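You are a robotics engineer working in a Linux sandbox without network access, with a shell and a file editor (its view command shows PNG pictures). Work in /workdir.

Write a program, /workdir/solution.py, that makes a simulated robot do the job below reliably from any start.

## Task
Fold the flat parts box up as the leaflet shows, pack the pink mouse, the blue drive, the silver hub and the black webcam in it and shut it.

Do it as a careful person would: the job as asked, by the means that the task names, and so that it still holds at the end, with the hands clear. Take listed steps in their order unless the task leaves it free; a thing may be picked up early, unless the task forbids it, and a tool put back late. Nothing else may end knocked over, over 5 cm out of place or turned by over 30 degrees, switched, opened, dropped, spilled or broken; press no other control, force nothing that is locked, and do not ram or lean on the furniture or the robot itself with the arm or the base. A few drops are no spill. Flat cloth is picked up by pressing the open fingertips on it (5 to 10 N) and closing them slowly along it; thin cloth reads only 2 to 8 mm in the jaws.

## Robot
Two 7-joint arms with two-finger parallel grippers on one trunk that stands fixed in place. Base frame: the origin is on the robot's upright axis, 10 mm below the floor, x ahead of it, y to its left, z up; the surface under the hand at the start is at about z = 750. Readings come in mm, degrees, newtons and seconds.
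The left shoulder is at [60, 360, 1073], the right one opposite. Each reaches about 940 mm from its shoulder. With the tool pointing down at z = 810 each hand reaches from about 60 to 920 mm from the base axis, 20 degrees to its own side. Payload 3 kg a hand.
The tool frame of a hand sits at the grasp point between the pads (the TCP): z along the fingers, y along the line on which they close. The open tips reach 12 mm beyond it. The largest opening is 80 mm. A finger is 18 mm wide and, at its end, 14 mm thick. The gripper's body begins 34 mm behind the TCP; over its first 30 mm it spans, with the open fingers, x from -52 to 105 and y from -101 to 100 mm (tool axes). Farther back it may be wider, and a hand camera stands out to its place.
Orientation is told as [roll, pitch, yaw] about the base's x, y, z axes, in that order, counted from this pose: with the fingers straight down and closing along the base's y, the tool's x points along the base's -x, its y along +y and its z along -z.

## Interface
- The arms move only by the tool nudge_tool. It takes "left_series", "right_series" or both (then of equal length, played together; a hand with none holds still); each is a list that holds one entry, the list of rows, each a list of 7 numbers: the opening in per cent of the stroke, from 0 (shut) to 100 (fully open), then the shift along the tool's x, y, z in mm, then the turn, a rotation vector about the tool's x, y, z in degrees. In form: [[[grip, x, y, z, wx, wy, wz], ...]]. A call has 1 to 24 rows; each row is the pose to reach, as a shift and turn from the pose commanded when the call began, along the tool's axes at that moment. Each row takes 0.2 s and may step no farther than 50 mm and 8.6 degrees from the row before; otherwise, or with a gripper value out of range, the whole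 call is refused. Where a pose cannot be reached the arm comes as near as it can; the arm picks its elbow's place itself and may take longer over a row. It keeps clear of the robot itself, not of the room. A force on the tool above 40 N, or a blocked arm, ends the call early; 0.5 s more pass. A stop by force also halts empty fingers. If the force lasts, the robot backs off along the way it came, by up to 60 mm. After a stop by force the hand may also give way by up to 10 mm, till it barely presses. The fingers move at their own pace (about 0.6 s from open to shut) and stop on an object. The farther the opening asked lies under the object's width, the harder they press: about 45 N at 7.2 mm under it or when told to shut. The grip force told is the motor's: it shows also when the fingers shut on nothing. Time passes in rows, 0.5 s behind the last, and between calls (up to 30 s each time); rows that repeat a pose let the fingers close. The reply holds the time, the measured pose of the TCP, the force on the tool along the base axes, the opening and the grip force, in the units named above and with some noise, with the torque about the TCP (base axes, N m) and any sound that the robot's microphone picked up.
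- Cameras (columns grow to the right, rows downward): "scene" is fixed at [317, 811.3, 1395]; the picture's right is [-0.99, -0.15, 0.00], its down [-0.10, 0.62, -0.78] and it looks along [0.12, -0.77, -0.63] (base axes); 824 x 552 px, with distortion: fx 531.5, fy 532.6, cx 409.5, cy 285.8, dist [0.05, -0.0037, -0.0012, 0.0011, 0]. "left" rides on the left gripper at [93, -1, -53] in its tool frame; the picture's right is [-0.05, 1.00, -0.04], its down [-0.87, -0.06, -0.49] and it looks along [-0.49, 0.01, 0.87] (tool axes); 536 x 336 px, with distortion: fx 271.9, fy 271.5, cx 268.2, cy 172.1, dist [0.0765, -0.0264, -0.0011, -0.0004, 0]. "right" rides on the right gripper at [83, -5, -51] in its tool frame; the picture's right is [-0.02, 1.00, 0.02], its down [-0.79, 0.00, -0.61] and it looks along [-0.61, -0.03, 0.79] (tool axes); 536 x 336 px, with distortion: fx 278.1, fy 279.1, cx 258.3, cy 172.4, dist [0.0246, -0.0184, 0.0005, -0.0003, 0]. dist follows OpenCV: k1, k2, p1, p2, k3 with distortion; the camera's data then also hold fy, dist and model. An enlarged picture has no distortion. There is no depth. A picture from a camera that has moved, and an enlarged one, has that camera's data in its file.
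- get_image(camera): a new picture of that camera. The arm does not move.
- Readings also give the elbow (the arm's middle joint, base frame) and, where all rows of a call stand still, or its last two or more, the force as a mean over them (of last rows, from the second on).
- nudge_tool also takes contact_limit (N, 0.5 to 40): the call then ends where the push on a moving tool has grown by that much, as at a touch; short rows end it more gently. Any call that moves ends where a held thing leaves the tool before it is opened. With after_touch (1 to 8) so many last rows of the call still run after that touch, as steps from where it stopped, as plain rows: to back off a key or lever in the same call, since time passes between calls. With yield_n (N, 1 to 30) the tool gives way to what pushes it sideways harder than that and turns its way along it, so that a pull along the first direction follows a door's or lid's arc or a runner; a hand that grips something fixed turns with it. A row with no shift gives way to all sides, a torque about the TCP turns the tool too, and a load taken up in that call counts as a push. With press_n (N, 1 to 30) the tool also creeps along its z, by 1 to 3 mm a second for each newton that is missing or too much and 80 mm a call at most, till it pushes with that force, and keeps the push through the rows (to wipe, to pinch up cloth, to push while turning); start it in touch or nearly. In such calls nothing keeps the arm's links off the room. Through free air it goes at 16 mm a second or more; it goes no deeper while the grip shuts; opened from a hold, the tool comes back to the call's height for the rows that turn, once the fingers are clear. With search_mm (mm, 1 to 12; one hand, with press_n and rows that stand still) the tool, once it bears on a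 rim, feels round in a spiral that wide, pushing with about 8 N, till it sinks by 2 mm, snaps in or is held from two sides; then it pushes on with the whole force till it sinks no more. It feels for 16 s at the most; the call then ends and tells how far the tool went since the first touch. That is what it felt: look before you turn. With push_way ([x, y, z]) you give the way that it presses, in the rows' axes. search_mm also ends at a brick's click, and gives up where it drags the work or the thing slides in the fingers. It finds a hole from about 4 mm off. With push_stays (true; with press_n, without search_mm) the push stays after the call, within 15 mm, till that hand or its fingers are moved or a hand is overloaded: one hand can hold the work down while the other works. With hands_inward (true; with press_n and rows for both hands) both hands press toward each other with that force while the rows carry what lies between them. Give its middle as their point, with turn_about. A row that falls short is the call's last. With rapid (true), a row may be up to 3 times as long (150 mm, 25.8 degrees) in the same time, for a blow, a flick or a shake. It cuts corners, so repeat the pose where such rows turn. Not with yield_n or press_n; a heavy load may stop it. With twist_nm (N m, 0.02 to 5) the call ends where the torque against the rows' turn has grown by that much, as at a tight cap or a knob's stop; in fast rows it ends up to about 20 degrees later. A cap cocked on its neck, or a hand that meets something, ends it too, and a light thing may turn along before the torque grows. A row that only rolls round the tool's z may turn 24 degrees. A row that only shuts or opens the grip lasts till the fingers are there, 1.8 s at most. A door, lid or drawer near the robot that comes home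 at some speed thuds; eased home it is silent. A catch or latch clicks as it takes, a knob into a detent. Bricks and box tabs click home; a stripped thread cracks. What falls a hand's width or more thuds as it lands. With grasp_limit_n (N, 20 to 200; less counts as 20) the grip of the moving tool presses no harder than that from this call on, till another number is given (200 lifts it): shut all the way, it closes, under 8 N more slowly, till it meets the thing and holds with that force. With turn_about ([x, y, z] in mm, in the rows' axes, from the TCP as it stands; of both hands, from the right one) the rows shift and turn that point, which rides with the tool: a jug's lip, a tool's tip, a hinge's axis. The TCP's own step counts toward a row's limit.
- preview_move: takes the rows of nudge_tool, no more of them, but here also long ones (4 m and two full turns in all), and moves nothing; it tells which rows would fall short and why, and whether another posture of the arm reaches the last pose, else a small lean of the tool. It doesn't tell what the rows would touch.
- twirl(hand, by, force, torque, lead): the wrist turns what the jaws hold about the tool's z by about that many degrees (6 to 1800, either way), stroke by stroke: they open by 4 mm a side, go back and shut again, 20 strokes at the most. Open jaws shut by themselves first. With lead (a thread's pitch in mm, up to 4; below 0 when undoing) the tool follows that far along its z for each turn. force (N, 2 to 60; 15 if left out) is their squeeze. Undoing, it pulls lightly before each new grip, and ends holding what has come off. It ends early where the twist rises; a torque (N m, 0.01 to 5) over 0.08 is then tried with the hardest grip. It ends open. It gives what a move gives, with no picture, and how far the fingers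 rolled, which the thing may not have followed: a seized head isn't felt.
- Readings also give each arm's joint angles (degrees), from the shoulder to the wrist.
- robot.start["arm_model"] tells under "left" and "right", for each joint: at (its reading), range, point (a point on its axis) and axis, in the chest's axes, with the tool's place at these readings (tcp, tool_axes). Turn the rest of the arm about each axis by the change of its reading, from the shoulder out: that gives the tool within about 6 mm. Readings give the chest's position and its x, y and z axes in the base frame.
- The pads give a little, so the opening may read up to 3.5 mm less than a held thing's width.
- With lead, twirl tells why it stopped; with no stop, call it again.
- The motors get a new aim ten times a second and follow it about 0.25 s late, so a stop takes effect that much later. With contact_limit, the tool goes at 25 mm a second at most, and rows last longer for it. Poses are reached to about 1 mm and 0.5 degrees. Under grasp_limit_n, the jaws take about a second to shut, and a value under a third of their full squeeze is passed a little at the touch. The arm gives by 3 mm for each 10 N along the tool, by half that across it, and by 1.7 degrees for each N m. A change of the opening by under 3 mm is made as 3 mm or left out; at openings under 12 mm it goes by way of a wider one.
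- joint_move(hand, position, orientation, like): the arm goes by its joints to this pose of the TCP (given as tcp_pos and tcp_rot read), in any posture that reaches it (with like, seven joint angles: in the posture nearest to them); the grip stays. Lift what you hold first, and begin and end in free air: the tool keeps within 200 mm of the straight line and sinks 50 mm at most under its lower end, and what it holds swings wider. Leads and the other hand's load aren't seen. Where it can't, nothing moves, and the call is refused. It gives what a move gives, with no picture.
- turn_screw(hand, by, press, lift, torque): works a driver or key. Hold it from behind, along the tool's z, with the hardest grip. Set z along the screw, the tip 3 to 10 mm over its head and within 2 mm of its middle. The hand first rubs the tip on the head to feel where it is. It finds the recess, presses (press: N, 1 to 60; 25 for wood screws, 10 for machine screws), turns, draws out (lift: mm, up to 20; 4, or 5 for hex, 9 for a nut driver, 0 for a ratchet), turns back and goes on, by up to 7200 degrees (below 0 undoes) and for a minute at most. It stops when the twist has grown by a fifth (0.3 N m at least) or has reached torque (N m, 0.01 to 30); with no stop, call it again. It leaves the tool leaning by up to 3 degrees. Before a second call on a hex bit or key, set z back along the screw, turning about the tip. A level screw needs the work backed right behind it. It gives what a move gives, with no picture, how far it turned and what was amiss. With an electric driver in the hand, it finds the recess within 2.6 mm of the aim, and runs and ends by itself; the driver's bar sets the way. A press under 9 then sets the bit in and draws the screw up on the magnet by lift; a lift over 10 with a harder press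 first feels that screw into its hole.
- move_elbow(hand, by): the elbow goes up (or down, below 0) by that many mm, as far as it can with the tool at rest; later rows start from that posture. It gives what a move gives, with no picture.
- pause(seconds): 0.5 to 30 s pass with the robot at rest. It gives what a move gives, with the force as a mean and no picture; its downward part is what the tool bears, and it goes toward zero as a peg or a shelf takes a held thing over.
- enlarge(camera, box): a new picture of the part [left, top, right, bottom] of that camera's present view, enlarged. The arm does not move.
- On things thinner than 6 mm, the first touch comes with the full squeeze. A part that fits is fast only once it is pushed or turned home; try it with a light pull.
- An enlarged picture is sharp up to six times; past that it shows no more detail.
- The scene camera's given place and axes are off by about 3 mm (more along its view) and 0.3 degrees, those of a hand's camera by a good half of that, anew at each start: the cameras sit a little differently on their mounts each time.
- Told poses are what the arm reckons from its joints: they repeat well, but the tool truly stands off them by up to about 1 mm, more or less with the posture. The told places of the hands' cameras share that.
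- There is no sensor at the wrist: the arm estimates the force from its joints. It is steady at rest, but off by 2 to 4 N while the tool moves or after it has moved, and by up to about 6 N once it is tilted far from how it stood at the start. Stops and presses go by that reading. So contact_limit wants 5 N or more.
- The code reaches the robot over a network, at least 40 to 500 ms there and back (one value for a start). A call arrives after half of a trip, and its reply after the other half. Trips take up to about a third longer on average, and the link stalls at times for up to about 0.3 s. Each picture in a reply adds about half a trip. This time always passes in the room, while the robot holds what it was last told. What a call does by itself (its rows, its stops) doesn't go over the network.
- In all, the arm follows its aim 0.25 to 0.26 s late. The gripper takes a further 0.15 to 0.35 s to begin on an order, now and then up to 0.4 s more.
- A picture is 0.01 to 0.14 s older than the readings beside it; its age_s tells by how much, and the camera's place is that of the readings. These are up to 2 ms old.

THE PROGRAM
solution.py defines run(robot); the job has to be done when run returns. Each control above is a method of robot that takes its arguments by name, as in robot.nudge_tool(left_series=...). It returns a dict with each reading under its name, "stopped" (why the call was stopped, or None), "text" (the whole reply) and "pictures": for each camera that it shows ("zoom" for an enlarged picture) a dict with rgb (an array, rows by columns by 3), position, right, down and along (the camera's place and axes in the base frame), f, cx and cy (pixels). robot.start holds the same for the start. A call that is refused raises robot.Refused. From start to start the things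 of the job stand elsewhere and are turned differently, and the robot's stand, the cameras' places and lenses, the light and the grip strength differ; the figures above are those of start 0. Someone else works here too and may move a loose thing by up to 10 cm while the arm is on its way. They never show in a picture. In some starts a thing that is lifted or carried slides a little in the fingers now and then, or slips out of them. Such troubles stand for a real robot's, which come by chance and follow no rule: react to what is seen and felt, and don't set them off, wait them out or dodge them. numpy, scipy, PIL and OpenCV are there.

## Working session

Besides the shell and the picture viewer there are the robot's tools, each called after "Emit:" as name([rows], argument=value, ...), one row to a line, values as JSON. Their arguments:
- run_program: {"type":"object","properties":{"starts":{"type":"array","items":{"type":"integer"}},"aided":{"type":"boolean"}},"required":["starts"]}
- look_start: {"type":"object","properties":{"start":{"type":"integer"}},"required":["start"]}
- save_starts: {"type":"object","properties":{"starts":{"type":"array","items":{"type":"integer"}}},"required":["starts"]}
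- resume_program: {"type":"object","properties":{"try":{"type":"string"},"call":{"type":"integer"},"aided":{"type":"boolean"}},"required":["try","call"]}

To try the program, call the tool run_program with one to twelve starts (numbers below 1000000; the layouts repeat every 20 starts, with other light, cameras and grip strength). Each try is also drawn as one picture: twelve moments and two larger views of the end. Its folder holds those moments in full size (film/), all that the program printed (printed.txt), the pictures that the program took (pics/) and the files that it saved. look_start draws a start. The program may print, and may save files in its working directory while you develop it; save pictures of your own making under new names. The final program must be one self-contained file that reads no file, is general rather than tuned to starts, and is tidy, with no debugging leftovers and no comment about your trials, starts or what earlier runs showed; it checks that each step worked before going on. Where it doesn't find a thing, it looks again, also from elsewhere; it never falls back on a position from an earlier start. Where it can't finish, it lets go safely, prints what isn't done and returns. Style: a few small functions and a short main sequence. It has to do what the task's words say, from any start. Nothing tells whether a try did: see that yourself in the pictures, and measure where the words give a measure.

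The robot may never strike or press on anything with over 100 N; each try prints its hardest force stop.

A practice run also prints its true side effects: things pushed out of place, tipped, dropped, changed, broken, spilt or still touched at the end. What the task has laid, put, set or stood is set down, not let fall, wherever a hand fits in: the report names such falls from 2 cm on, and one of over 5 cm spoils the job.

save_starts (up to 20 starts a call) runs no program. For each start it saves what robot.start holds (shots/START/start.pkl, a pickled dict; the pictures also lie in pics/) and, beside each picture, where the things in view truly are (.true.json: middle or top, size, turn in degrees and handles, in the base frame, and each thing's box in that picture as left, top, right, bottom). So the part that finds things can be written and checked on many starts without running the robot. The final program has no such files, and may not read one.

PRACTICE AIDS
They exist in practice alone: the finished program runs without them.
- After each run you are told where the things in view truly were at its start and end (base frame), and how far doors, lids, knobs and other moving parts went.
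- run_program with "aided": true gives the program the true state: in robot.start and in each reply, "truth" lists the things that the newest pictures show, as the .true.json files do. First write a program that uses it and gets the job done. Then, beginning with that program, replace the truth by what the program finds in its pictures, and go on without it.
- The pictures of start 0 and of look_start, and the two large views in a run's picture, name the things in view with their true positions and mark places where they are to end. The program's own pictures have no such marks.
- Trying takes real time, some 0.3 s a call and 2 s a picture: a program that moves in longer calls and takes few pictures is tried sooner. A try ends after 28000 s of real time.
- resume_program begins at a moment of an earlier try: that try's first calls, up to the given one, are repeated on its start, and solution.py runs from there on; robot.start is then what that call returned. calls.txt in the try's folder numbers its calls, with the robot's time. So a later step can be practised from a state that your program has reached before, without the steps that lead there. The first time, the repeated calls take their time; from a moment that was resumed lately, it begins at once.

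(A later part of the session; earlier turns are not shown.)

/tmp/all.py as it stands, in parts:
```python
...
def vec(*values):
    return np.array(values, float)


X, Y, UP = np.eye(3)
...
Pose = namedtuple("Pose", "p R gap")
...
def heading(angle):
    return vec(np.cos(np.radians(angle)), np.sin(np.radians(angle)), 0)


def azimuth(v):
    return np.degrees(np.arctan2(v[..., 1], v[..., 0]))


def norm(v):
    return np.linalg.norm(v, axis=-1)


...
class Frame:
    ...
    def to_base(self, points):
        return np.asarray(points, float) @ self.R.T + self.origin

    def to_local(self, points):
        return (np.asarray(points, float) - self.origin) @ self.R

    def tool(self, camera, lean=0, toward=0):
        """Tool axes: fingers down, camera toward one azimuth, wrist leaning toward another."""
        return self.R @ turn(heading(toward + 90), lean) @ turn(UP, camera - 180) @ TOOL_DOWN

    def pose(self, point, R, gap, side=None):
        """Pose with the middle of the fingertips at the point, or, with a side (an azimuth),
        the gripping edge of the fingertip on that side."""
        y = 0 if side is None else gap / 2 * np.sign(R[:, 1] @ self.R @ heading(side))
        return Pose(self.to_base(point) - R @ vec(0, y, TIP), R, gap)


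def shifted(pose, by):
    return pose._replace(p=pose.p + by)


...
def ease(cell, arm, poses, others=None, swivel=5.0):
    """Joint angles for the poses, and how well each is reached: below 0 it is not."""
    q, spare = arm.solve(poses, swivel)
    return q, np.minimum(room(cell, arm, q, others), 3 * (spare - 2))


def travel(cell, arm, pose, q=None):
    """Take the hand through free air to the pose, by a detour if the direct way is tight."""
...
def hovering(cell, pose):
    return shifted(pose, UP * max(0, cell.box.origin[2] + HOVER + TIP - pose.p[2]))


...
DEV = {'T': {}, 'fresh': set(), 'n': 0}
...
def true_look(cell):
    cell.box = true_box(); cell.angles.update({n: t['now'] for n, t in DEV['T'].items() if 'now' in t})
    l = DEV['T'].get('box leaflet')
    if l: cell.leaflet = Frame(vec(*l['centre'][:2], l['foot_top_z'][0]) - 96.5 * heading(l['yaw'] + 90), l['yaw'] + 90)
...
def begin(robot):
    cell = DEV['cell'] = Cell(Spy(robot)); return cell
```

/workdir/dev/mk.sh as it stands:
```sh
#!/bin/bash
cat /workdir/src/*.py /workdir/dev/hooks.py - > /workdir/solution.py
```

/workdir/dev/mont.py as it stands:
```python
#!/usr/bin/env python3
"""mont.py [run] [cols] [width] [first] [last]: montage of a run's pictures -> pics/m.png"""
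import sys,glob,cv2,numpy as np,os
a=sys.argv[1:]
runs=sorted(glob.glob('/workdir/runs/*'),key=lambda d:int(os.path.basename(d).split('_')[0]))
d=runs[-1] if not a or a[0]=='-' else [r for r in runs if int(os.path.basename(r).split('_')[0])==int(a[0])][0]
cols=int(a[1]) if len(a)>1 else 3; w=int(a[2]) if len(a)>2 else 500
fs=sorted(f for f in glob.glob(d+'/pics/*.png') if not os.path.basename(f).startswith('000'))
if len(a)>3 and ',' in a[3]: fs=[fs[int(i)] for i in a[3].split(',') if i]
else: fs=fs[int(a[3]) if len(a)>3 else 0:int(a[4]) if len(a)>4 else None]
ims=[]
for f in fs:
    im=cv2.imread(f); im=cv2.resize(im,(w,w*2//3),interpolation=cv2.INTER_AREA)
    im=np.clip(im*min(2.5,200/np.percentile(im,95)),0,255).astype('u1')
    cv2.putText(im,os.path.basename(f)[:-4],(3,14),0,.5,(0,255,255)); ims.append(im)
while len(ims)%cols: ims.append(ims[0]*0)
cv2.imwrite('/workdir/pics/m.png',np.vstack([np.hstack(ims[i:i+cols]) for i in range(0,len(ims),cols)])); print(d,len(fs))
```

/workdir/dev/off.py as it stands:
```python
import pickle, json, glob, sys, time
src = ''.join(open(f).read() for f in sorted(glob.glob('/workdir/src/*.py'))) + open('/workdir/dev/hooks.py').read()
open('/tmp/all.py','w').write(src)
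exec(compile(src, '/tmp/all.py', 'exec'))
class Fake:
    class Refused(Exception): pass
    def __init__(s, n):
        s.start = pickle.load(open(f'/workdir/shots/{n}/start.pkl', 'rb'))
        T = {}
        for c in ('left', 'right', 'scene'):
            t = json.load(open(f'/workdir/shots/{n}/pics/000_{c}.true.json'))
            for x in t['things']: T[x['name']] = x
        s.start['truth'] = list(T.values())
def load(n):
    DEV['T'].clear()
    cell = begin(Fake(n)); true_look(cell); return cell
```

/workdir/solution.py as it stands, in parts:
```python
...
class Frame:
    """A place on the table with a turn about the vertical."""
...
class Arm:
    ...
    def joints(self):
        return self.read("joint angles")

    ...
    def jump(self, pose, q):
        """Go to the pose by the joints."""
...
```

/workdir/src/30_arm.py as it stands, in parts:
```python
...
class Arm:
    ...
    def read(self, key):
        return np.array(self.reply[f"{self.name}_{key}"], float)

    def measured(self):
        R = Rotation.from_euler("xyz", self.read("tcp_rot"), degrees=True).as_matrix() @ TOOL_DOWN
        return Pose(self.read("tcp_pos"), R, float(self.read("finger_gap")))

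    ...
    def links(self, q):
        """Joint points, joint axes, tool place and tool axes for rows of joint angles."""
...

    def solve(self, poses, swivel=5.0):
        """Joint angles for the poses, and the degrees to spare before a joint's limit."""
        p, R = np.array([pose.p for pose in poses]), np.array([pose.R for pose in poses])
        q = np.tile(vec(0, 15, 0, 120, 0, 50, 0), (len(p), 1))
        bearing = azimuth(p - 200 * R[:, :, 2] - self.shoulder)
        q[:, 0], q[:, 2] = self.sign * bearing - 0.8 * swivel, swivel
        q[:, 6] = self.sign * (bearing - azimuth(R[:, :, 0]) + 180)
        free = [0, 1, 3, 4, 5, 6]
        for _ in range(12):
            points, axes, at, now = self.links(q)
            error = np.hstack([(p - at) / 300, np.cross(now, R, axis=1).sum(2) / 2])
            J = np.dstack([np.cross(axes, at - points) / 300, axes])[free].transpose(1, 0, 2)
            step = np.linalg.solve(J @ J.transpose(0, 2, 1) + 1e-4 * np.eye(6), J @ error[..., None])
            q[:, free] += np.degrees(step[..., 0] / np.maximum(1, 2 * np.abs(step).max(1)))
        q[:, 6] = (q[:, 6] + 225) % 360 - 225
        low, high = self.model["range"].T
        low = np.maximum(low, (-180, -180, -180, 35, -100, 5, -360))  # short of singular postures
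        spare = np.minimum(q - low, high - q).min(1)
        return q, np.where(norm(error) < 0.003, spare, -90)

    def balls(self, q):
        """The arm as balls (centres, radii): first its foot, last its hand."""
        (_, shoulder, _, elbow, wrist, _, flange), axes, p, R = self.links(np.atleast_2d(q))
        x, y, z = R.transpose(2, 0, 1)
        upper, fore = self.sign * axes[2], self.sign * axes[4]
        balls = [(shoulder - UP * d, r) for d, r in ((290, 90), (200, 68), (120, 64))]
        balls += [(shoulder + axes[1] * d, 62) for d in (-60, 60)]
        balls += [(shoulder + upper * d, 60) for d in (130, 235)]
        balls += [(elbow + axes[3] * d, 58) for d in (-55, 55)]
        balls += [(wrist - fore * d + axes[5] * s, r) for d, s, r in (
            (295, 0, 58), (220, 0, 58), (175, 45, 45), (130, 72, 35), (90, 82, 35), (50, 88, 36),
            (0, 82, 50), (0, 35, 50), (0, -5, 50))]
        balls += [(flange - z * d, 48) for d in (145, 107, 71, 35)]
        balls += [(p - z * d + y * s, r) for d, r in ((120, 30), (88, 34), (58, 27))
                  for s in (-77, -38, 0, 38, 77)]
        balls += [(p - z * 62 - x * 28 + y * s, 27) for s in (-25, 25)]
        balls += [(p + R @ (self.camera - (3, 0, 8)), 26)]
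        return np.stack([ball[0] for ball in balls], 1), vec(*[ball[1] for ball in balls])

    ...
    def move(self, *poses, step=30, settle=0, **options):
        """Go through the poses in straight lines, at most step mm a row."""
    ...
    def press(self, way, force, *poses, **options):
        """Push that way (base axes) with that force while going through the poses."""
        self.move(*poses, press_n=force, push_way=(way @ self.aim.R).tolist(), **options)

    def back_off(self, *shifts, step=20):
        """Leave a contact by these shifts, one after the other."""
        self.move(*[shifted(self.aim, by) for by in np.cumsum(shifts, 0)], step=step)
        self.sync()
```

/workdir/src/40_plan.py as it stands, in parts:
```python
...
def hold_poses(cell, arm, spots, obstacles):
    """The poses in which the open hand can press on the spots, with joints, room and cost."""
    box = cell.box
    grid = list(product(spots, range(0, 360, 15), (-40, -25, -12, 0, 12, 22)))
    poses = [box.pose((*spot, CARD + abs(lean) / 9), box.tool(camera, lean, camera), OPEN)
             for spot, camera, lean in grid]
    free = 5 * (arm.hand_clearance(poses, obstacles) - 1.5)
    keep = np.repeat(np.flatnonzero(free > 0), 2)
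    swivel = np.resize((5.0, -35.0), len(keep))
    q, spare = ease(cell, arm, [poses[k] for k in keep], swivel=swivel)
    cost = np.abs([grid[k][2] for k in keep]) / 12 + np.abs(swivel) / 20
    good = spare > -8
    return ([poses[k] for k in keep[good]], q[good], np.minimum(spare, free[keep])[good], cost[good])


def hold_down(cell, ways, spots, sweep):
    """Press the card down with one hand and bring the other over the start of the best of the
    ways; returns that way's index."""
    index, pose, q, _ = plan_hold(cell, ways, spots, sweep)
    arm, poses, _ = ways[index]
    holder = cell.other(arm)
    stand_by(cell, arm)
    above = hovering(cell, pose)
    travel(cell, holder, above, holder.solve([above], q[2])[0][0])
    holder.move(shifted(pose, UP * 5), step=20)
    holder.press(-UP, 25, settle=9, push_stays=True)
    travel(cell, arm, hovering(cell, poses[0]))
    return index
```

```bash
cd /workdir && for r in 008_start13 009_start13 011_start14; do echo == $r; cut -c1-170 runs/$r/printed.txt | head -24; done; tail -28 runs/011_start14/solution.py; dev/mont.py 19 2 824 3 5
```

```text
== 008_start13
r r [  0.3 -48.8  19.3] e [ 0.3 -0.1 -0.1]  F [ 0.1 -0.7  1. ]  box [526.0, 209.0, 736.0] 0.0 t0 
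press r [  1.2 -48.5  17.1] e [0. 0. 0.]  F [-6.7 -9.  29.9]  box [526.0, 210.0, 736.0] 0.0 t0 
A l [112.2  39.2  14.7] e [-0.5 -0.8  1.1]  F [-2.8 -2.7  3.3]  box [527.0, 210.0, 736.0] 0.0 t0 
x147 l [108.8  40.5  14.5] e [1.1 0.5 0.9]  F [ 2.3 -2.1  1.1]  box [527.0, 210.0, 736.0] 0.0 t0 
x145 l [107.4  40.6  14.5] e [1.7 0.6 0.9]  F [ 2.5 -1.1  0.8]  box [527.0, 210.0, 736.0] 0.0 t0 
x143.5 l [107.   41.1  14.5] e [2.8 1.1 0.9]  F [ 7.6 -0.5 -1. ]  box [526.0, 210.0, 736.0] 0.0 t0 
z3 l [106.7  41.8  16.8] e [ 3.   1.8 -0.3]  F [ 7.9 -0.6 -2.7]  box [526.0, 211.0, 736.0] 0.0 t0 rs=3
z6 l [106.4  42.1  19.2] e [ 3.2  2.1 -0.9]  F [ 6.8 -0.8 -4.1]  box [526.0, 211.0, 736.0] 0.0 t0 rs=6
z10 l [105.7  42.2  23.4] e [ 3.   2.2 -0.7]  F [ 6.8 -0.3 -2.1]  box [526.0, 211.0, 736.0] 0.0 t0 rs=11
off l [115.5  40.1  28.8] e [-0.2  0.1 -0.3]  F [-2.1  0.9 -2.8]  box [526.0, 211.0, 736.0] 0.0 t0 
B l [164.9  40.2  12.3] e [-0.1  0.2  0.8]  F [-1.6  0.3  0.6]  box [526.0, 211.0, 736.0] 0.0 t0 
x147 l [160.8  40.5  12.1] e [0.8 0.5 0.6]  F [2.1 0.5 2.2]  box [526.0, 211.0, 736.0] 0.0 t0 
x145 l [159.4  40.5  12.2] e [1.4 0.5 0.7]  F [ 2.1 -1.7  1.8]  box [526.0, 211.0, 736.0] 0.0 t0 
x143.5 l [159.1  40.5  12.2] e [2.6 0.5 0.7]  F [ 5.9 -2.1  0.9]  box [526.0, 211.0, 736.0] 0.0 t0 
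z3 l [158.5  41.4  15. ] e [2.5 1.4 0. ]  F [ 8.  -0.8 -1.7]  box [526.0, 211.0, 736.0] 0.0 t0 rs=3
z6 l [157.8  41.9  17.3] e [ 2.3  1.9 -0.7]  F [ 6.9 -0.2 -3. ]  box [526.0, 211.0, 736.0] 1.0 t0 rs=7
z10 l [157.5  42.   20.1] e [ 2.5  2.  -1.9]  F [ 7.8  0.3 -3.9]  box [526.0, 211.0, 736.0] 1.0 t0 rs=10
off l [168.   40.   26.1] e [ 0.   0.  -0.9]  F [-2.5 -1.1 -2.9]  box [526.0, 211.0, 736.0] 1.0 t0 
C l [165.   39.6  12.6] e [-0.4 -0.4  1.6]  F [-3.3 -1.3  4. ]  box [526.0, 212.0, 736.0] 1.0 t0 
x147 l [162.6  40.5  12.7] e [2.2 0.5 1.7]  F [ 3.  -2.5  2.3]  box [526.0, 212.0, 736.0] 0.0 t0 
x145 l [160.5  40.7  12.5] e [2.1 0.7 1.5]  F [ 3.8 -2.9  1.7]  box [526.0, 212.0, 736.0] 0.0 t0 
x143.5 l [159.4  40.7  12.7] e [2.5 0.7 1.7]  F [ 7.2 -3.1  1.1]  box [526.0, 212.0, 736.0] 0.0 t0 
z3 l [159.3  40.9  14.2] e [ 2.9  0.9 -0.3]  F [ 9.5 -1.8 -3. ]  box [526.0, 212.0, 736.0] 1.0 t0 rs=2
z6 l [158.7  41.   16.8] e [ 2.8  1.  -0.7]  F [ 9.3 -0.9 -3.6]  box [526.0, 212.0, 736.0] 1.0 t0 rs=5
== 009_start13
press r [-39.6 -48.8  17.4] e [0. 0. 0.]  F [-7.9 -9.6 29.8]  box [526.0, 210.0, 736.0] 0.0 t0 
lift l [149.2  43.   37.8] e [6.2 3.  5.8]  F [16.3  5.5  2.9]  box [525.0, 212.0, 736.0] 1.0 t0 rs=35
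60 l [144.3  42.7  43.3] e [6.3 2.7 6.3]  F [16.   5.5  7.7]  box [525.0, 212.0, 736.0] 1.0 t0 rs=44
  off l [167.3  39.9  37.3] e [-0.7 -0.1  0.3]  F [-3.  -0.5 -2.1]  box [525.0, 212.0, 736.0] 1.0 t0 rs=19
90 l [115.5  40.4  49.1] e [-0.5  0.4  0.6]  F [-0.3 -1.9 -1.2]  box [525.0, 212.0, 736.0] 0.0 t0 rs=19
  off l [167.6  40.2  37.4] e [-0.4  0.2  0.4]  F [-0.9 -0.4  0.6]  box [526.0, 212.0, 736.0] 0.0 t0 rs=19
110 l [103.4  40.2  47.5] e [-0.5  0.2  0.6]  F [ 0.9 -1.2 -2.5]  box [526.0, 212.0, 736.0] 0.0 t0 rs=19
  off l [167.6  39.9  37.6] e [-0.4 -0.1  0.6]  F [-2.4 -0.  -1. ]  box [526.0, 212.0, 736.0] 0.0 t0 rs=19
130 l [93.2 39.5 42. ] e [ 0.1 -0.5  0.7]  F [-1.1 -1.2 -0.7]  box [526.0, 212.0, 736.0] 0.0 t0 rs=19
  off l [167.6  40.3  37.4] e [-0.4  0.3  0.4]  F [-1.7 -1.5 -3.5]  box [526.0, 212.0, 736.0] 0.0 t0 rs=19
150 l [84.5 39.7 33. ] e [-0.4 -0.3  0.7]  F [ 0.7 -0.9 -3.1]  box [526.0, 212.0, 736.0] 0.0 t0 rs=19
  off l [167.5  39.9  37.5] e [-0.5 -0.1  0.5]  F [-1.6 -0.6 -1. ]  box [526.0, 212.0, 736.0] 0.0 t0 rs=19
wait l [167.5  39.9  37.5] e [-0.5 -0.1  0.5]  F [-1.5 -0.5 -0.9]  box [526.0, 212.0, 736.0] 0.0 t0 rs=19
wait l [167.5  39.9  37.5] e [-0.5 -0.1  0.5]  F [-1.6 -0.5 -1. ]  box [527.0, 212.0, 736.0] 0.0 t0 rs=19
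== 011_start14
lift r [-51.  -88.4 111.4] e [ 33.2 -48.4  60.9] [ 0.1  1.5 -0.1] F [-1.1 -0.8  0.4] ['right hand out of reach, approached as far as the arm can: row 2 (row 2: the arm wo
 off r [-81.4 -88.5 111.2] e [ 33.7 -48.5  61.3] [ 0.1  1.5 -0.1] F [-1.4 -1.2 -0.4]  box [459.0, 160.0, 745.0] -8.0 t0 
140 r [-50.1 -88.6 100. ] e [-11.5 -48.6  62.9] [ 0.1  1.5 -0.1] F [-1.9 -0.1 -1.6] ['right hand out of reach, approached as far as the arm can: row 11 (row 11: the arm w
 off r [-102.3  -88.9  152.2] e [-10.2 -48.9  63.3] [ 0.1  1.5 -0.1] F [-1.9  0.9 -2.6]  box [459.0, 160.0, 745.0] -8.0 t0 
lift l [84.1 40.8 41.1] e [-0.   0.8 -9.5]  F [ 1.9 -0.  -0.3]  box [455.0, 160.0, 745.0] -7.0 t0 lfe=1 rfe=1 rs=1
 off l [115.1  40.3  40.6] e [ 0.   0.3 -9.3]  F [ 0.7  0.8 -0.5]  box [455.0, 160.0, 745.0] -7.0 t0 lfe=1 rfe=1 rs=1
140 l [38.2 40.1 28.2] e [-0.4  0.1 -8.9]  F [2.5 1.2 0. ]  box [436.0, 154.0, 745.0] 2.0 t0 lfe=1 rfe=1
 off l [91.6 40.2 79.7] e [-0.5  0.2 -9.2]  F [ 2.   0.1 -0.1]  box [436.0, 154.0, 745.0] 2.0 t0 lfe=1 rfe=1
ear11 l [75.5 60.5 24.5] e [-0.5  0.5 -9.5]  F [1.  0.  0.3]  box [436.0, 154.0, 745.0] 2.0 t0 lfe=1 rfe=1
 off l [ 65.  110.7  77.5] e [-1.   0.7 -9.5]  F [ 1.8  0.7 -0.4]  box [436.0, 154.0, 745.0] 2.0 t0 lfe=1 rfe=1
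ear-11 l [-76.8  60.8  24.6] e [-0.8  0.8 -9.4]  F [ 2.   0.9 -0.5]  box [436.0, 155.0, 745.0] 2.0 t0 lfe=1 rfe=1
 off l [-66.7 111.1  77.2] e [-0.7  1.1 -9.8]  F [ 2.3  0.9 -1. ]  box [436.0, 155.0, 745.0] 2.0 t0 lfe=1 rfe=1
ear1-1 r [ 76.5 -59.8  16.6] e [  0.5   0.2 -17.4] [0.2 1.3 0.1] F [-3.2 -1.8 -1.1] ['stops so far: 1, the hardest at 172 N'] box [436.0, 155.0, 745.0] 2.0 t0 
 off r [  67.3 -110.8   70.4] e [  1.3  -0.8 -16.6] [0.2 1.2 0.1] F [-3.8  1.3 -1.2] ['stops so far: 1, the hardest at 172 N'] box [436.0, 155.0, 745.0] 2.0 t0 
ear-1-1 r [-75.5 -60.3  20.4] e [  0.5  -0.3 -13.6] [0.2 1.3 0.1] F [-3.7 -1.7 -1.1] ['stops so far: 1, the hardest at 172 N'] box [437.0, 155.0, 745.0] 2.0 t0 lfe=1
 off r [ -64.8 -110.6   73. ] e [  1.2  -0.6 -14. ] [0.2 1.2 0.1] F [-1.6  2.9 -0.8] ['stops so far: 1, the hardest at 172 N'] box [437.0, 155.0, 745.0] 2.0 t0 lfe=1
lift r [  1.8 -81.6  79.4] e [ 1.8 -0.7 -0.2] [0.2 1.3 0.1] F [-1.  -0.2  1.1] ['stops so far: 2, the hardest at 172 N'] box [436.0, 160.0, 745.0] 2.0 t0 
 off r [   1.6 -143.7   88.5] e [ 1.6 -0.1 -0.2] [0.2 1.3 0.1] F [-1.   1.1 -0.9] ['stops so far: 2, the hardest at 172 N'] box [436.0, 160.0, 745.0] 2.0 t0 
    h.go(P(length + 8, length * .8), step=10, hold=1); log(' off', h, B)
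    if amax:
        h.go(P(length + 8, 4), *[A(b, rpush) for b in np.linspace(15, amax, 13)], step=8, hold=1); log(amax, h, B)
        h.go(*[A(b, rpush + 4) for b in np.linspace(amax - 10, 50, 5)], P(30, 75), step=20); log(' off', h, B)
def ear(h, B, sx, sy, cam):
    Q = tool(B, cam)
    def P(x, y, z=22): return (at(B(sx * x, sy * y, z), Q), Q, 0)
    h.go(P(140, 113, 75), P(140, 113))
    h.go(P(90, 115), P(72, 95), P(76, 60), step=8, hold=1); log(f'ear{sx}{sy}', h, B)
    h.go(P(66, 90), P(66, 110, 40), P(66, 110, 75), step=20); log(' off', h, B)
def run(robot):
    rig = Rig(robot); L, R = rig.L, rig.R
    B = true_box(rig)
    L.jump(B(0, 130, 150), tool(B, 90)); R.jump(B(0, -130, 150), tool(B, -90))
    hold(L, B, 30, 45, 90)
    fold(R, B, (-101.5, -40), 180, 45, -90, 140)
    rise(L, B); B = true_box(rig)
    hold(R, B, -10, -45, -90)
    fold(L, B, (101.5, 40), 0, 45, 90, 140)
    ear(L, B, 1, 1, 90); ear(L, B, -1, 1, 90)
    shot(rig, 'right')
    rise(R, B); B = true_box(rig)
    hold(L, B, 0, 66, 90, 20, gap=50)
    ear(R, B, 1, -1, -90); ear(R, B, -1, -1, -90)
    R.go((B(0, -150, 110),), (B(0, -150, 110), tool(B, 180)))
    shot(rig, 'left'); B = true_box(rig)
    fold(R, B, (0, -81.5), -90, 93.5, 180, 0)
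    shot(rig, 'left'); shot(rig, 'scene')
/workdir/runs/019_start14 2
```

View /workdir/pics/m.png

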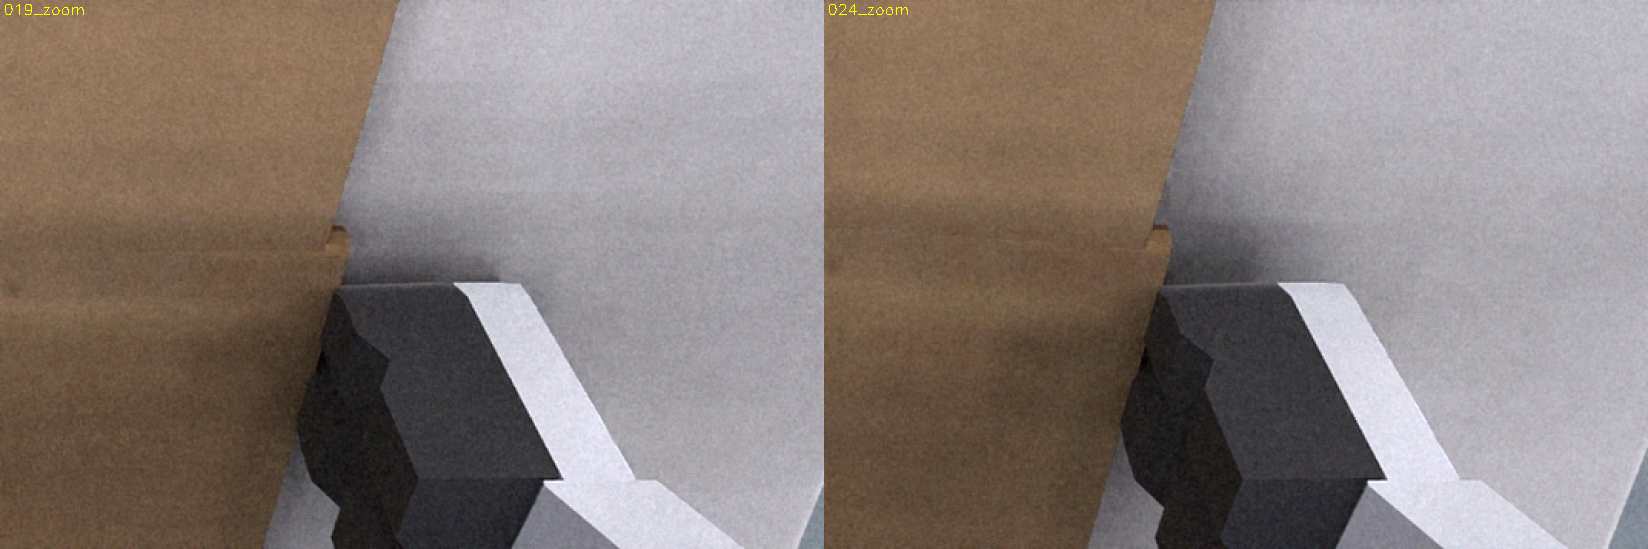

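```bash
cd /workdir && dev/mk.sh <<'E'
def run(robot):
    cell = begin(robot); true_look(cell); arm = cell.right; L = cell.left; box = cell.box
    h = box.pose((-45, 10, 3), box.tool(150), 80)
    travel(cell, L, hovering(cell, h)); L.move(shifted(h, UP * 5), step=20); L.press(-UP, 28, settle=9, push_stays=True)
    inward = -box.R @ X
    first = True
    for gap, lean, force in ((80, 2.7, 13), (0, 0, 8), (0, 0, 11), (80, 2.7, 19), (0, 0, 15), (0, 2, 15), (0, 0, 20)):
        R = box.tool(-90, lean, 0)
        off = (40 if gap else -13) * np.sign(R[:, 1] @ -inward)
        def at(x, z): return Pose(box.to_base((101.5 + x, -20, z)) - R @ vec(0, off, 12), R, gap)
        def show(tag):
            m = arm.measured()
            print(tag, cell.box.to_local(m.p + m.R @ vec(0, off, 12)), 'F', arm.read('contact_force') @ cell.box.R, 'L', arm.reply['left_contact_force'], DEV['T']['right side']['now'], DEV['T']['flat parts box']['centre'], DEV['T']['flat parts box']['yaw'])
        if first: travel(cell, arm, hovering(cell, at(51, 8))); first = False
        arm.move(at(53, 8), step=20, settle=3)
        arm.move(at(51, -2.5), step=3, settle=1)
        sunk = arm.measured().p[2] - arm.aim.p[2]
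        arm.move(shifted(arm.aim, UP * (sunk - 1) + inward * 3)); show(f'{gap} {lean} {force}')
        arm.press(inward, force, *[shifted(arm.aim, box.R @ (45 * heading(a)[[0, 2, 1]] - 45 * X)) for a in [0] * 11 + list(np.linspace(2, 25, 13))]); show('    up')
        arm.back_off(-inward * 25); show('    off')
        if DEV['T']['right side']['now'] > 4: break
E
```

```text
(no output)
```

Emit:
run_program(starts=[14], aided=true)

```text
start 14: the program crashed; ended at 6 s after 4 calls; force stops 1, the hardest at 51 N; side effects: sp box is still touched; picture: runs/020_start14/film.png
truly, at the start (base frame, mm): flat parts box middle [458.0, 160.0, 745.0], turned -8.0 degrees; pink mouse middle [379.0, -285.0, 759.0], turned -151.0 degrees; flat parts box inside top [459.0, 162.0, 746.0], turned -8.0 degrees; blue drive middle [465.0, -179.0, 752.0], turned 73.0 degrees; silver hub middle [340.0, -162.0, 752.0], turned 83.0 degrees; black webcam middle [654.0, -156.0, 756.0], turned 141.0 degrees; box leaflet middle [772.0, 241.0, 876.0], turned -85.0 degrees; flat parts box right side middle [581.0, 143.0, 745.0], turned to 0.0 degrees (shut 90.0, open 0.0); flat parts box right back ear middle [596.0, 246.0, 745.0], turned to 0.0 degrees (shut 90.0, open 0.0); flat parts box right front ear middle [566.0, 37.0, 745.0], turned to -0.0 degrees (shut 90.0, open 0.0); flat parts box back wall middle [473.0, 263.0, 745.0], turned to -0.0 degrees (shut 90.0, open 0.0); flat parts box front wall middle [444.0, 57.0, 745.0], turned to -0.0 degrees (shut 90.0, open 0.0); flat parts box right lid wing middle [600.0, 348.0, 745.0], turned to 0.0 degrees (shut 90.0, open 0.0); flat parts box wall top middle [440.0, 31.0, 745.0], turned to -0.0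 degrees (shut 90.0, open 0.0); flat parts box inner wall middle [437.0, 6.0, 745.0], turned to 0.0 degrees (shut 90.0, open 0.0); flat parts box lid middle [487.0, 361.0, 745.0], turned to 0.0 degrees (shut 90.0, open 0.0)
truly, at the end (base frame, mm): flat parts box middle [458.0, 160.0, 745.0], turned -8.0 degrees; blue drive middle [465.0, -179.0, 752.0], turned 73.0 degrees; black webcam middle [654.0, -156.0, 756.0], turned 141.0 degrees; flat parts box left side middle [335.0, 178.0, 745.0], turned to 0.0 degrees (shut 90.0, open 0.0); flat parts box back wall middle [473.0, 263.0, 745.0], turned to -0.0 degrees (shut 90.0, open 0.0); flat parts box left back ear middle [350.0, 280.0, 745.0], turned to 0.0 degrees (shut 90.0, open 0.0); flat parts box front wall middle [444.0, 57.0, 745.0], turned to 0.0 degrees (shut 90.0, open 0.0); flat parts box left front ear middle [320.0, 72.0, 745.0], turned to 0.0 degrees (shut 90.0, open 0.0); flat parts box wall top middle [440.0, 31.0, 745.0], turned to -0.0 degrees (shut 90.0, open 0.0); flat parts box right side middle [581.0, 143.0, 745.0], turned to 0.0 degrees (shut 90.0, open 0.0); flat parts box inner wall middle [436.0, 6.0, 745.0], turned to -0.0 degrees (shut 90.0, open 0.0); flat parts box right back ear middle [595.0, 246.0, 745.0], turned to 0.0 degrees (shut 90.0, open 0.0); flat parts box lid middle [487.0, 361.0, 745.0], turned to 0.0 degrees (shut 90.0, open 0.0); flat parts box right front ear middle [566.0, 37.0, 745.0], turned to 0.0 degrees (shut 90.0, open 0.0); flat parts box left lid wing middle [374.0, 380.0, 745.0], turned to 0.0 degrees (shut 90.0, open 0.0); flat parts box right lid wing middle [600.0, 348.0, 745.0], turned to 0.0 degrees (shut 90.0, open 0.0)
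truly, parts that move: flat parts box right side turns from 90 (shut) to 0 (open) degrees: 0 at the start, 0 to 0 on the way, 0 at the end; flat parts box right back ear turns from 90 (shut) to 0 (open) degrees: 0 at the start, 0 to 0 on the way, 0 at the end; flat parts box right front ear turns from 90 (shut) to 0 (open) degrees: -0 at the start, -0 to -0 on the way, 0 at the end; flat parts box back wall turns from 90 (shut) to 0 (open) degrees: -0 at the start, -0 to -0 on the way, -0 at the end; flat parts box front wall turns from 90 (shut) to 0 (open) degrees: -0 at the start, -0 to -0 on the way, 0 at the end; flat parts box right lid wing turns from 90 (shut) to 0 (open) degrees: 0 at the start, 0 to 0 on the way, 0 at the end; flat parts box wall top turns from 90 (shut) to 0 (open) degrees: -0 at the start, -0 to -0 on the way, -0 at the end; flat parts box inner wall turns from 90 (shut) to 0 (open) degrees: 0 at the start, 0 to 0 on the way, -0 at the end
   #4 stopped in row 3 (left hand): the force on the tool passed its limit at 51 N (the readings are from after the stop); the commanded pose is now the measured one
Traceback (most recent call last):
  File "solution.py", line 589, in run
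    travel(cell, L, hovering(cell, h)); L.move(shifted(h, UP * 5), step=20); L.press(-UP, 28, settle=9, push_stays=True)
                                                                             ~~~~~~~^^^^^^^^^^^^^^^^^^^^^^^^^^^^^^^^^^^^
  File "solution.py", line 289, in press
    self.move(*poses, press_n=force, push_way=(way @ self.aim.R).tolist(), **options)
    ~~~~~~~~~^^^^^^^^^^^^^^^^^^^^^^^^^^^^^^^^^^^^^^^^^^^^^^^^^^^^^^^^^^^^^^^^^^^^^^^^
  File "solution.py", line 272, in move
    self.check()
    ~~~~~~~~~~^^
  File "solution.py", line 278, in check
    raise Trouble(f"the {self.name} arm: {problem}")
<run_path>.Trouble: the left arm: stopped in row 3 (left hand): the force on the tool passed its limit at 51 N (the readings are from after the stop); the commanded pose is now the measured one
```

```bash
cd /workdir && python3 - <<'E'
s=open('solution.py').read()
s=s.replace("L.move(shifted(h, UP * 5), step=20); L.press(-UP, 28,","L.move(shifted(h, UP * 5), step=20); L.move(shifted(h, UP * -2), step=3); L.press(-UP, 28,")
open('solution.py','w').write(s)
E
```

```text
(no output)
```

Emit:
run_program(starts=[14], aided=true)

```text
start 14: the program crashed; ended at 8 s after 6 calls; force stops 0; side effects: sp box is still touched; picture: runs/021_start14/film.png
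truly, at the start (base frame, mm): flat parts box middle [458.0, 160.0, 745.0], turned -8.0 degrees; pink mouse middle [379.0, -285.0, 759.0], turned -151.0 degrees; flat parts box inside top [459.0, 162.0, 746.0], turned -8.0 degrees; blue drive middle [465.0, -179.0, 752.0], turned 73.0 degrees; silver hub middle [340.0, -162.0, 752.0], turned 83.0 degrees; black webcam middle [654.0, -156.0, 756.0], turned 141.0 degrees; box leaflet middle [772.0, 241.0, 876.0], turned -85.0 degrees; flat parts box right side middle [581.0, 143.0, 745.0], turned to 0.0 degrees (shut 90.0, open 0.0); flat parts box right back ear middle [596.0, 246.0, 745.0], turned to 0.0 degrees (shut 90.0, open 0.0); flat parts box right front ear middle [566.0, 37.0, 745.0], turned to -0.0 degrees (shut 90.0, open 0.0); flat parts box back wall middle [473.0, 263.0, 745.0], turned to -0.0 degrees (shut 90.0, open 0.0); flat parts box front wall middle [444.0, 57.0, 745.0], turned to -0.0 degrees (shut 90.0, open 0.0); flat parts box right lid wing middle [600.0, 348.0, 745.0], turned to 0.0 degrees (shut 90.0, open 0.0); flat parts box wall top middle [440.0, 31.0, 745.0], turned to -0.0 degrees (shut 90.0, open 0.0); flat parts box inner wall middle [437.0, 6.0, 745.0], turned to 0.0 degrees (shut 90.0, open 0.0); flat parts box lid middle [487.0, 361.0, 745.0], turned to 0.0 degrees (shut 90.0, open 0.0)
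truly, at the end (base frame, mm): flat parts box middle [459.0, 160.0, 745.0], turned -8.0 degrees; blue drive middle [465.0, -179.0, 752.0], turned 73.0 degrees; black webcam middle [654.0, -156.0, 756.0], turned 141.0 degrees; flat parts box left side middle [336.0, 177.0, 745.0], turned to 0.0 degrees (shut 90.0, open 0.0); flat parts box back wall middle [473.0, 263.0, 745.0], turned to 0.0 degrees (shut 90.0, open 0.0); flat parts box left back ear middle [350.0, 280.0, 745.0], turned to 0.0 degrees (shut 90.0, open 0.0); flat parts box front wall middle [444.0, 57.0, 745.0], turned to 0.0 degrees (shut 90.0, open 0.0); flat parts box left front ear middle [321.0, 72.0, 745.0], turned to 0.0 degrees (shut 90.0, open 0.0); flat parts box wall top middle [440.0, 31.0, 745.0], turned to -0.0 degrees (shut 90.0, open 0.0); flat parts box right side middle [582.0, 143.0, 745.0], turned to 0.0 degrees (shut 90.0, open 0.0); flat parts box inner wall middle [437.0, 6.0, 745.0], turned to -0.0 degrees (shut 90.0, open 0.0); flat parts box right back ear middle [596.0, 245.0, 745.0], turned to 0.0 degrees (shut 90.0, open 0.0); flat parts box lid middle [487.0, 361.0, 745.0], turned to -0.0 degrees (shut 90.0, open 0.0); flat parts box right front ear middle [566.0, 37.0, 745.0], turned to 0.0 degrees (shut 90.0, open 0.0); flat parts box left lid wing middle [374.0, 380.0, 745.0], turned to 0.0 degrees (shut 90.0, open 0.0); flat parts box right lid wing middle [601.0, 348.0, 745.0], turned to -0.0 degrees (shut 90.0, open 0.0)
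truly, parts that move: flat parts box right side turns from 90 (shut) to 0 (open) degrees: 0 at the start, 0 to 0 on the way, 0 at the end; flat parts box right back ear turns from 90 (shut) to 0 (open) degrees: 0 at the start, 0 to 0 on the way, 0 at the end; flat parts box right front ear turns from 90 (shut) to 0 (open) degrees: -0 at the start, -0 to -0 on the way, 0 at the end; flat parts box back wall turns from 90 (shut) to 0 (open) degrees: -0 at the start, -0 to -0 on the way, 0 at the end; flat parts box front wall turns from 90 (shut) to 0 (open) degrees: -0 at the start, -0 to -0 on the way, 0 at the end; flat parts box right lid wing turns from 90 (shut) to 0 (open) degrees: 0 at the start, 0 to 0 on the way, -0 at the end; flat parts box wall top turns from 90 (shut) to 0 (open) degrees: -0 at the start, -0 to -0 on the way, -0 at the end; flat parts box inner wall turns from 90 (shut) to 0 (open) degrees: 0 at the start, 0 to 0 on the way, -0 at the end
Traceback (most recent call last):
  File "solution.py", line 599, in run
    if first: travel(cell, arm, hovering(cell, at(51, 8))); first = False
              ~~~~~~^^^^^^^^^^^^^^^^^^^^^^^^^^^^^^^^^^^^^^
  File "solution.py", line 380, in travel
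    arm.jump(pose, end)
    ~~~~~~~~^^^^^^^^^^^
  File "solution.py", line 251, in jump
    raise Trouble(f"the {self.name} arm finds no way: {refusal}") from None
<run_path>.Trouble: the right arm finds no way: it found no way there; nothing moved
```

```bash
cd /workdir && cat > /tmp/t.py <<'E'
exec(open('/workdir/dev/off.py').read())
cell = load(14); box = cell.box
for hx, hy, cam, lean in product((-45,-60), (10,30), (180, 150, 120, 90), (0, 15)):
    h = box.pose((hx, hy, 3), box.tool(cam, lean, cam), 80)
    q, sp = ease(cell, cell.left, [h])
    R = box.tool(-90, 2.7, 0)
    print(hx, hy, cam, lean, sp, ease(cell, cell.right, [box.pose((x, -20, z), R, 80) for x, z in ((100, 0), (100, 20), (112, 85), (165, 0))], q)[1])
E
python3 /tmp/t.py
```

```text
-45 10 180 0 [-1.6] [-57.  -55.2 -35.3 -10.5]
-45 10 180 15 [-77.5] [-14.4 -11.2  17.9  -5.1]
-45 10 150 0 [-1.6] [-57.  -55.3 -35.3 -10.5]
-45 10 150 15 [-78.7] [-8.1 -4.4 26.2 -5.1]
-45 10 120 0 [-1.6] [-57.  -55.3 -35.3 -10.5]
-45 10 120 15 [-59.2] [-20.  -16.8  23.9  -5.1]
-45 10 90 0 [-1.6] [-59.7 -55.3 -40.3 -22.2]
-45 10 90 15 [17.4] [-33.8 -29.1  -8.7  -7.3]
-45 30 180 0 [-3.3] [-39.9 -38.6 -22.4  -5.1]
-45 30 180 15 [-80.7] [-10.1  -6.7  26.2  -5.1]
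-45 30 150 0 [-3.3] [-40.  -38.6 -22.4  -5.1]
-45 30 150 15 [-80.1] [ 2.   5.7 38.3 -5.1]
-45 30 120 0 [-3.3] [-40.  -38.7 -22.4  -5.1]
-45 30 120 15 [-58.7] [-6.8 -3.  35.1 -5.1]
-45 30 90 0 [-3.3] [-40.  -38.7 -23.4 -11.3]
-45 30 90 15 [18.6] [-15.7 -16.1   7.3  -5.1]
-60 10 180 0 [-5.5] [-47.2 -45.7 -25.9  -5.1]
-60 10 180 15 [-82.5] [-0.   3.5 30.6 -5.1]
-60 10 150 0 [-5.5] [-47.2 -45.7 -25.9  -5.1]
-60 10 150 15 [-84.3] [ 3.2  7.1 37.5 -5.1]
-60 10 120 0 [-5.5] [-47.2 -45.7 -25.9  -5.1]
-60 10 120 15 [-65.7] [-8.1 -4.5 34.1 -5.1]
-60 10 90 0 [-5.5] [-58.1 -52.1 -35.3  -8.5]
-60 10 90 15 [16.1] [-32.9 -28.3  -5.8  -5.1]
-60 30 180 0 [-7.2] [-32.  -30.8 -14.1  -5.1]
-60 30 180 15 [-86.] [ 3.5  7.2 38.2 -5.1]
-60 30 150 0 [-7.2] [-32.  -30.8 -14.1  -5.1]
-60 30 150 15 [-85.9] [15.7 20.  48.7 -5.1]
-60 30 120 0 [-7.2] [-32.1 -30.9 -14.2  -5.1]
-60 30 120 15 [-65.4] [ 3.3  7.3 43.6 -5.1]
-60 30 90 0 [-7.2] [-38.8 -34.9 -19.7  -5.1]
-60 30 90 15 [17.4] [-13.3  -9.7  12.3  -5.1]
```

```bash
cd /workdir && python3 - <<'E'
s=open('src/30_arm.py').read()
a=s.index("    def solve("); b=s.index("    def balls(")
s=s[:a]+'''    def solve(self, poses, swivel=0.0):
        """Joint angles for the poses, and the degrees to spare before a joint's limit."""
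        p, R = np.array([pose.p for pose in poses]), np.array([pose.R for pose in poses])
        q = np.tile(vec(0, 15, 0, 120, 0, 50, 0), (len(p), 1))
        bearing = azimuth(p - 200 * R[:, :, 2] - self.shoulder)
        q[:, 0], q[:, 2] = self.sign * bearing - 0.8 * swivel, swivel
        q[:, 6] = self.sign * (bearing - azimuth(R[:, :, 0]) + 180)
        liked = q.copy()
        for pull in [0.6] * 9 + [0] * 3:
            points, axes, at, now = self.links(q)
            error = np.hstack([(p - at) / 300, np.cross(now, R, axis=1).sum(2) / 2])[..., None]
            J = np.dstack([np.cross(axes, at - points) / 300, axes]).transpose(1, 2, 0)
            Jt = J.transpose(0, 2, 1)
            step = np.radians((liked - q) * (0, 0, pull, 0, pull, 0, 0))[..., None]
            step = (step + Jt @ np.linalg.solve(J @ Jt + 1e-4 * np.eye(6), error - J @ step))[..., 0]
            q += np.degrees(step / np.maximum(1, 2 * np.abs(step).max(1, keepdims=True)))
        q[:, 6] = (q[:, 6] + 225) % 360 - 225
        low, high = self.model["range"].T
        spare = np.minimum(q - low - (0, 0, 0, 30, 0, 0, 0), high - q).min(1)  # elbow stays bent
        return q, np.where(norm(error[..., 0]) < 0.003, spare, -90)

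'''+s[b:]
open('src/30_arm.py','w').write(s)
s=open('src/40_plan.py').read()
s=s.replace("swivel=5.0","swivel=0.0").replace("np.resize((5.0, -35.0)","np.resize((0.0, -50.0)")
s=s.replace("    holder.press(-UP, 25","    holder.move(shifted(pose, UP * -2), step=3)\n    holder.press(-UP, 28")
open('src/40_plan.py','w').write(s)
E
cat > /tmp/t.py <<'E'
exec(open('/workdir/dev/off.py').read())
cell = load(14); box = cell.box
for hx, hy, cam, lean, sw in product((-60,), (10,), (180, 150, 120), (0, 15), (0,-50)):
    h = box.pose((hx, hy, 3), box.tool(cam, lean, cam), 80)
    q, sp = ease(cell, cell.left, [h], swivel=sw)
    R = box.tool(-90, 2.7, 0)
    print(hx, hy, cam, lean, q, sp, ease(cell, cell.right, [box.pose((x, -30, z), R, 80) for x, z in ((100, 0), (100, 20), (112, 85), (165, 0))], q)[1])
E
python3 /tmp/t.py
```

```text
-60 10 180 0 [[ 28.1  20.    0.  155.6   0.    4.5  20.2]] [49.3] [-44.8 -43.2 -23.6  -3.3]
-60 10 180 0 [[ 36.1  20.2  -4.1 155.1  16.7   5.    7.7]] [50.7] [-44.8 -43.2 -23.6  -3.3]
-60 10 180 15 [[ 44.8  24.8 -11.1 161.6   6.6 -19.5  20.9]] [31.1] [ 1.2  4.7 31.7 -3.3]
-60 10 180 15 [[ 55.2  26.4 -25.8 161.3 -14.5 -19.7  39.4]] [32.1] [ 1.2  4.7 31.7 -3.3]
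-60 10 150 0 [[ 28.1  20.    0.  155.6   0.    4.5  -9.8]] [49.3] [-44.9 -43.2 -23.6  -3.3]
-60 10 150 0 [[ 36.1  20.2  -4.1 155.1  16.7   5.  -22.3]] [50.7] [-44.9 -43.2 -23.6  -3.3]
-60 10 150 15 [[ 19.9  24.6   5.4 162.   -3.3 -21.1 -10.2]] [29.7] [ 9.1 13.2 39.6 -3.3]
-60 10 150 15 [[ 34.2  25.4 -13.2 160.7 -25.9 -22.2  10.4]] [26.5] [ 9.1 13.2 39.6 -3.3]
-60 10 120 0 [[ 28.1  20.    0.  155.6   0.    4.5 -39.8]] [49.3] [-44.9 -43.3 -23.6  -3.3]
-60 10 120 0 [[ 36.1  20.2  -4.1 155.1  16.7   5.  -52.3]] [50.7] [-44.9 -43.3 -23.6  -3.3]
-60 10 120 15 [[ -4.3  25.6  22.9 160.4  -8.9 -13.8 -43.3]] [34.7] [-2.8  0.9 38.2 -3.3]
-60 10 120 15 [[  67.9   25.2  -30.   148.3  103.    19.3 -127.5]] [51.] [-10.2  -9.3  24.7  -3.3]
```

```bash
cd /workdir && python3 - <<'E'
import subprocess
s=open('solution.py').read()
s=s[s.index('def run(robot)'):]
s=s.replace("box.pose((-45, 10, 3), box.tool(150), 80)","box.pose((-60, 10, 4.5), box.tool(150, 15, 150), 80)").replace("x, -20, z","x, -30, z")
subprocess.run('dev/mk.sh',input=s.encode())
E
```

```text
(no output)
```

Emit:
run_program(starts=[14], aided=true)

```text
start 14: the program crashed; ended at 9 s after 6 calls; force stops 0; side effects: sp box is still touched; picture: runs/022_start14/film.png
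truly, at the start (base frame, mm): flat parts box middle [458.0, 160.0, 745.0], turned -8.0 degrees; pink mouse middle [379.0, -285.0, 759.0], turned -151.0 degrees; flat parts box inside top [459.0, 162.0, 746.0], turned -8.0 degrees; blue drive middle [465.0, -179.0, 752.0], turned 73.0 degrees; silver hub middle [340.0, -162.0, 752.0], turned 83.0 degrees; black webcam middle [654.0, -156.0, 756.0], turned 141.0 degrees; box leaflet middle [772.0, 241.0, 876.0], turned -85.0 degrees; flat parts box right side middle [581.0, 143.0, 745.0], turned to 0.0 degrees (shut 90.0, open 0.0); flat parts box right back ear middle [596.0, 246.0, 745.0], turned to 0.0 degrees (shut 90.0, open 0.0); flat parts box right front ear middle [566.0, 37.0, 745.0], turned to -0.0 degrees (shut 90.0, open 0.0); flat parts box back wall middle [473.0, 263.0, 745.0], turned to -0.0 degrees (shut 90.0, open 0.0); flat parts box front wall middle [444.0, 57.0, 745.0], turned to -0.0 degrees (shut 90.0, open 0.0); flat parts box right lid wing middle [600.0, 348.0, 745.0], turned to 0.0 degrees (shut 90.0, open 0.0); flat parts box wall top middle [440.0, 31.0, 745.0], turned to -0.0 degrees (shut 90.0, open 0.0); flat parts box inner wall middle [437.0, 6.0, 745.0], turned to 0.0 degrees (shut 90.0, open 0.0); flat parts box lid middle [487.0, 361.0, 745.0], turned to 0.0 degrees (shut 90.0, open 0.0)
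truly, at the end (base frame, mm): flat parts box middle [458.0, 160.0, 745.0], turned -8.0 degrees; pink mouse middle [379.0, -285.0, 759.0], turned -151.0 degrees; blue drive middle [465.0, -179.0, 752.0], turned 73.0 degrees; silver hub middle [340.0, -162.0, 752.0], turned 83.0 degrees; black webcam middle [654.0, -156.0, 756.0], turned 141.0 degrees; flat parts box left side middle [335.0, 177.0, 745.0], turned to 0.0 degrees (shut 90.0, open 0.0); flat parts box left back ear middle [350.0, 280.0, 745.0], turned to 0.0 degrees (shut 90.0, open 0.0); flat parts box back wall middle [473.0, 263.0, 745.0], turned to 0.0 degrees (shut 90.0, open 0.0); flat parts box front wall middle [444.0, 57.0, 745.0], turned to -0.0 degrees (shut 90.0, open 0.0); flat parts box left front ear middle [321.0, 72.0, 745.0], turned to -0.0 degrees (shut 90.0, open 0.0); flat parts box wall top middle [440.0, 31.0, 745.0], turned to -0.0 degrees (shut 90.0, open 0.0); flat parts box inner wall middle [437.0, 6.0, 745.0], turned to -0.0 degrees (shut 90.0, open 0.0); flat parts box right side middle [581.0, 143.0, 745.0], turned to 0.0 degrees (shut 90.0, open 0.0); flat parts box left lid wing middle [374.0, 380.0, 745.0], turned to 0.0 degrees (shut 90.0, open 0.0); flat parts box lid middle [487.0, 361.0, 745.0], turned to -0.0 degrees (shut 90.0, open 0.0); flat parts box right back ear middle [596.0, 246.0, 745.0], turned to 0.0 degrees (shut 90.0, open 0.0)
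truly, parts that move: flat parts box right side turns from 90 (shut) to 0 (open) degrees: 0 at the start, 0 to 0 on the way, 0 at the end; flat parts box right back ear turns from 90 (shut) to 0 (open) degrees: 0 at the start, 0 to 0 on the way, 0 at the end; flat parts box right front ear turns from 90 (shut) to 0 (open) degrees: -0 at the start, -0 to -0 on the way, -0 at the end; flat parts box back wall turns from 90 (shut) to 0 (open) degrees: -0 at the start, -0 to -0 on the way, 0 at the end; flat parts box front wall turns from 90 (shut) to 0 (open) degrees: -0 at the start, -0 to -0 on the way, -0 at the end; flat parts box right lid wing turns from 90 (shut) to 0 (open) degrees: 0 at the start, 0 to 0 on the way, 0 at the end; flat parts box wall top turns from 90 (shut) to 0 (open) degrees: -0 at the start, -0 to -0 on the way, -0 at the end; flat parts box inner wall turns from 90 (shut) to 0 (open) degrees: 0 at the start, 0 to 0 on the way, -0 at the end
Traceback (most recent call last):
  File "solution.py", line 601, in run
    if first: travel(cell, arm, hovering(cell, at(51, 8))); first = False
              ~~~~~~^^^^^^^^^^^^^^^^^^^^^^^^^^^^^^^^^^^^^^
  File "solution.py", line 381, in travel
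    arm.jump(pose, end)
    ~~~~~~~~^^^^^^^^^^^
  File "solution.py", line 252, in jump
    raise Trouble(f"the {self.name} arm finds no way: {refusal}") from None
<run_path>.Trouble: the right arm finds no way: it found no way there; nothing moved
```

```bash
cd /workdir && cp solution.py /tmp/exp1.py && dev/mk.sh <<'E'
def run(robot):
    cell = begin(robot); true_look(cell); arm = cell.right; L = cell.left; box = cell.box
    cell.leaflet = Frame(vec(772, 241, 743) - 96.5 * heading(5), 5)
    print(L.joints(), arm.joints())
    R = box.tool(-90, 2.7, 0)
    for x, y, z in ((112, -30, 85), (112, -50, 85), (112, -80, 85), (112, -120, 85), (112, -200, 85), (112, -120, 85), (112, -80, 85), (112, -50, 85), (112, -30, 85), (112, -10, 85), (112, 10, 85)):
        pose = box.pose((x, y, z), R, 80)
        q, sp = ease(cell, arm, [pose], L.joints())
        if sp[0] < -5: break
        try: arm.jump(pose, q[0]); print(y, 'ok', sp, q[0], arm.joints())
        except Trouble as e: print(y, 'no', sp, q[0], e)
E
```

```text
(no output)
```

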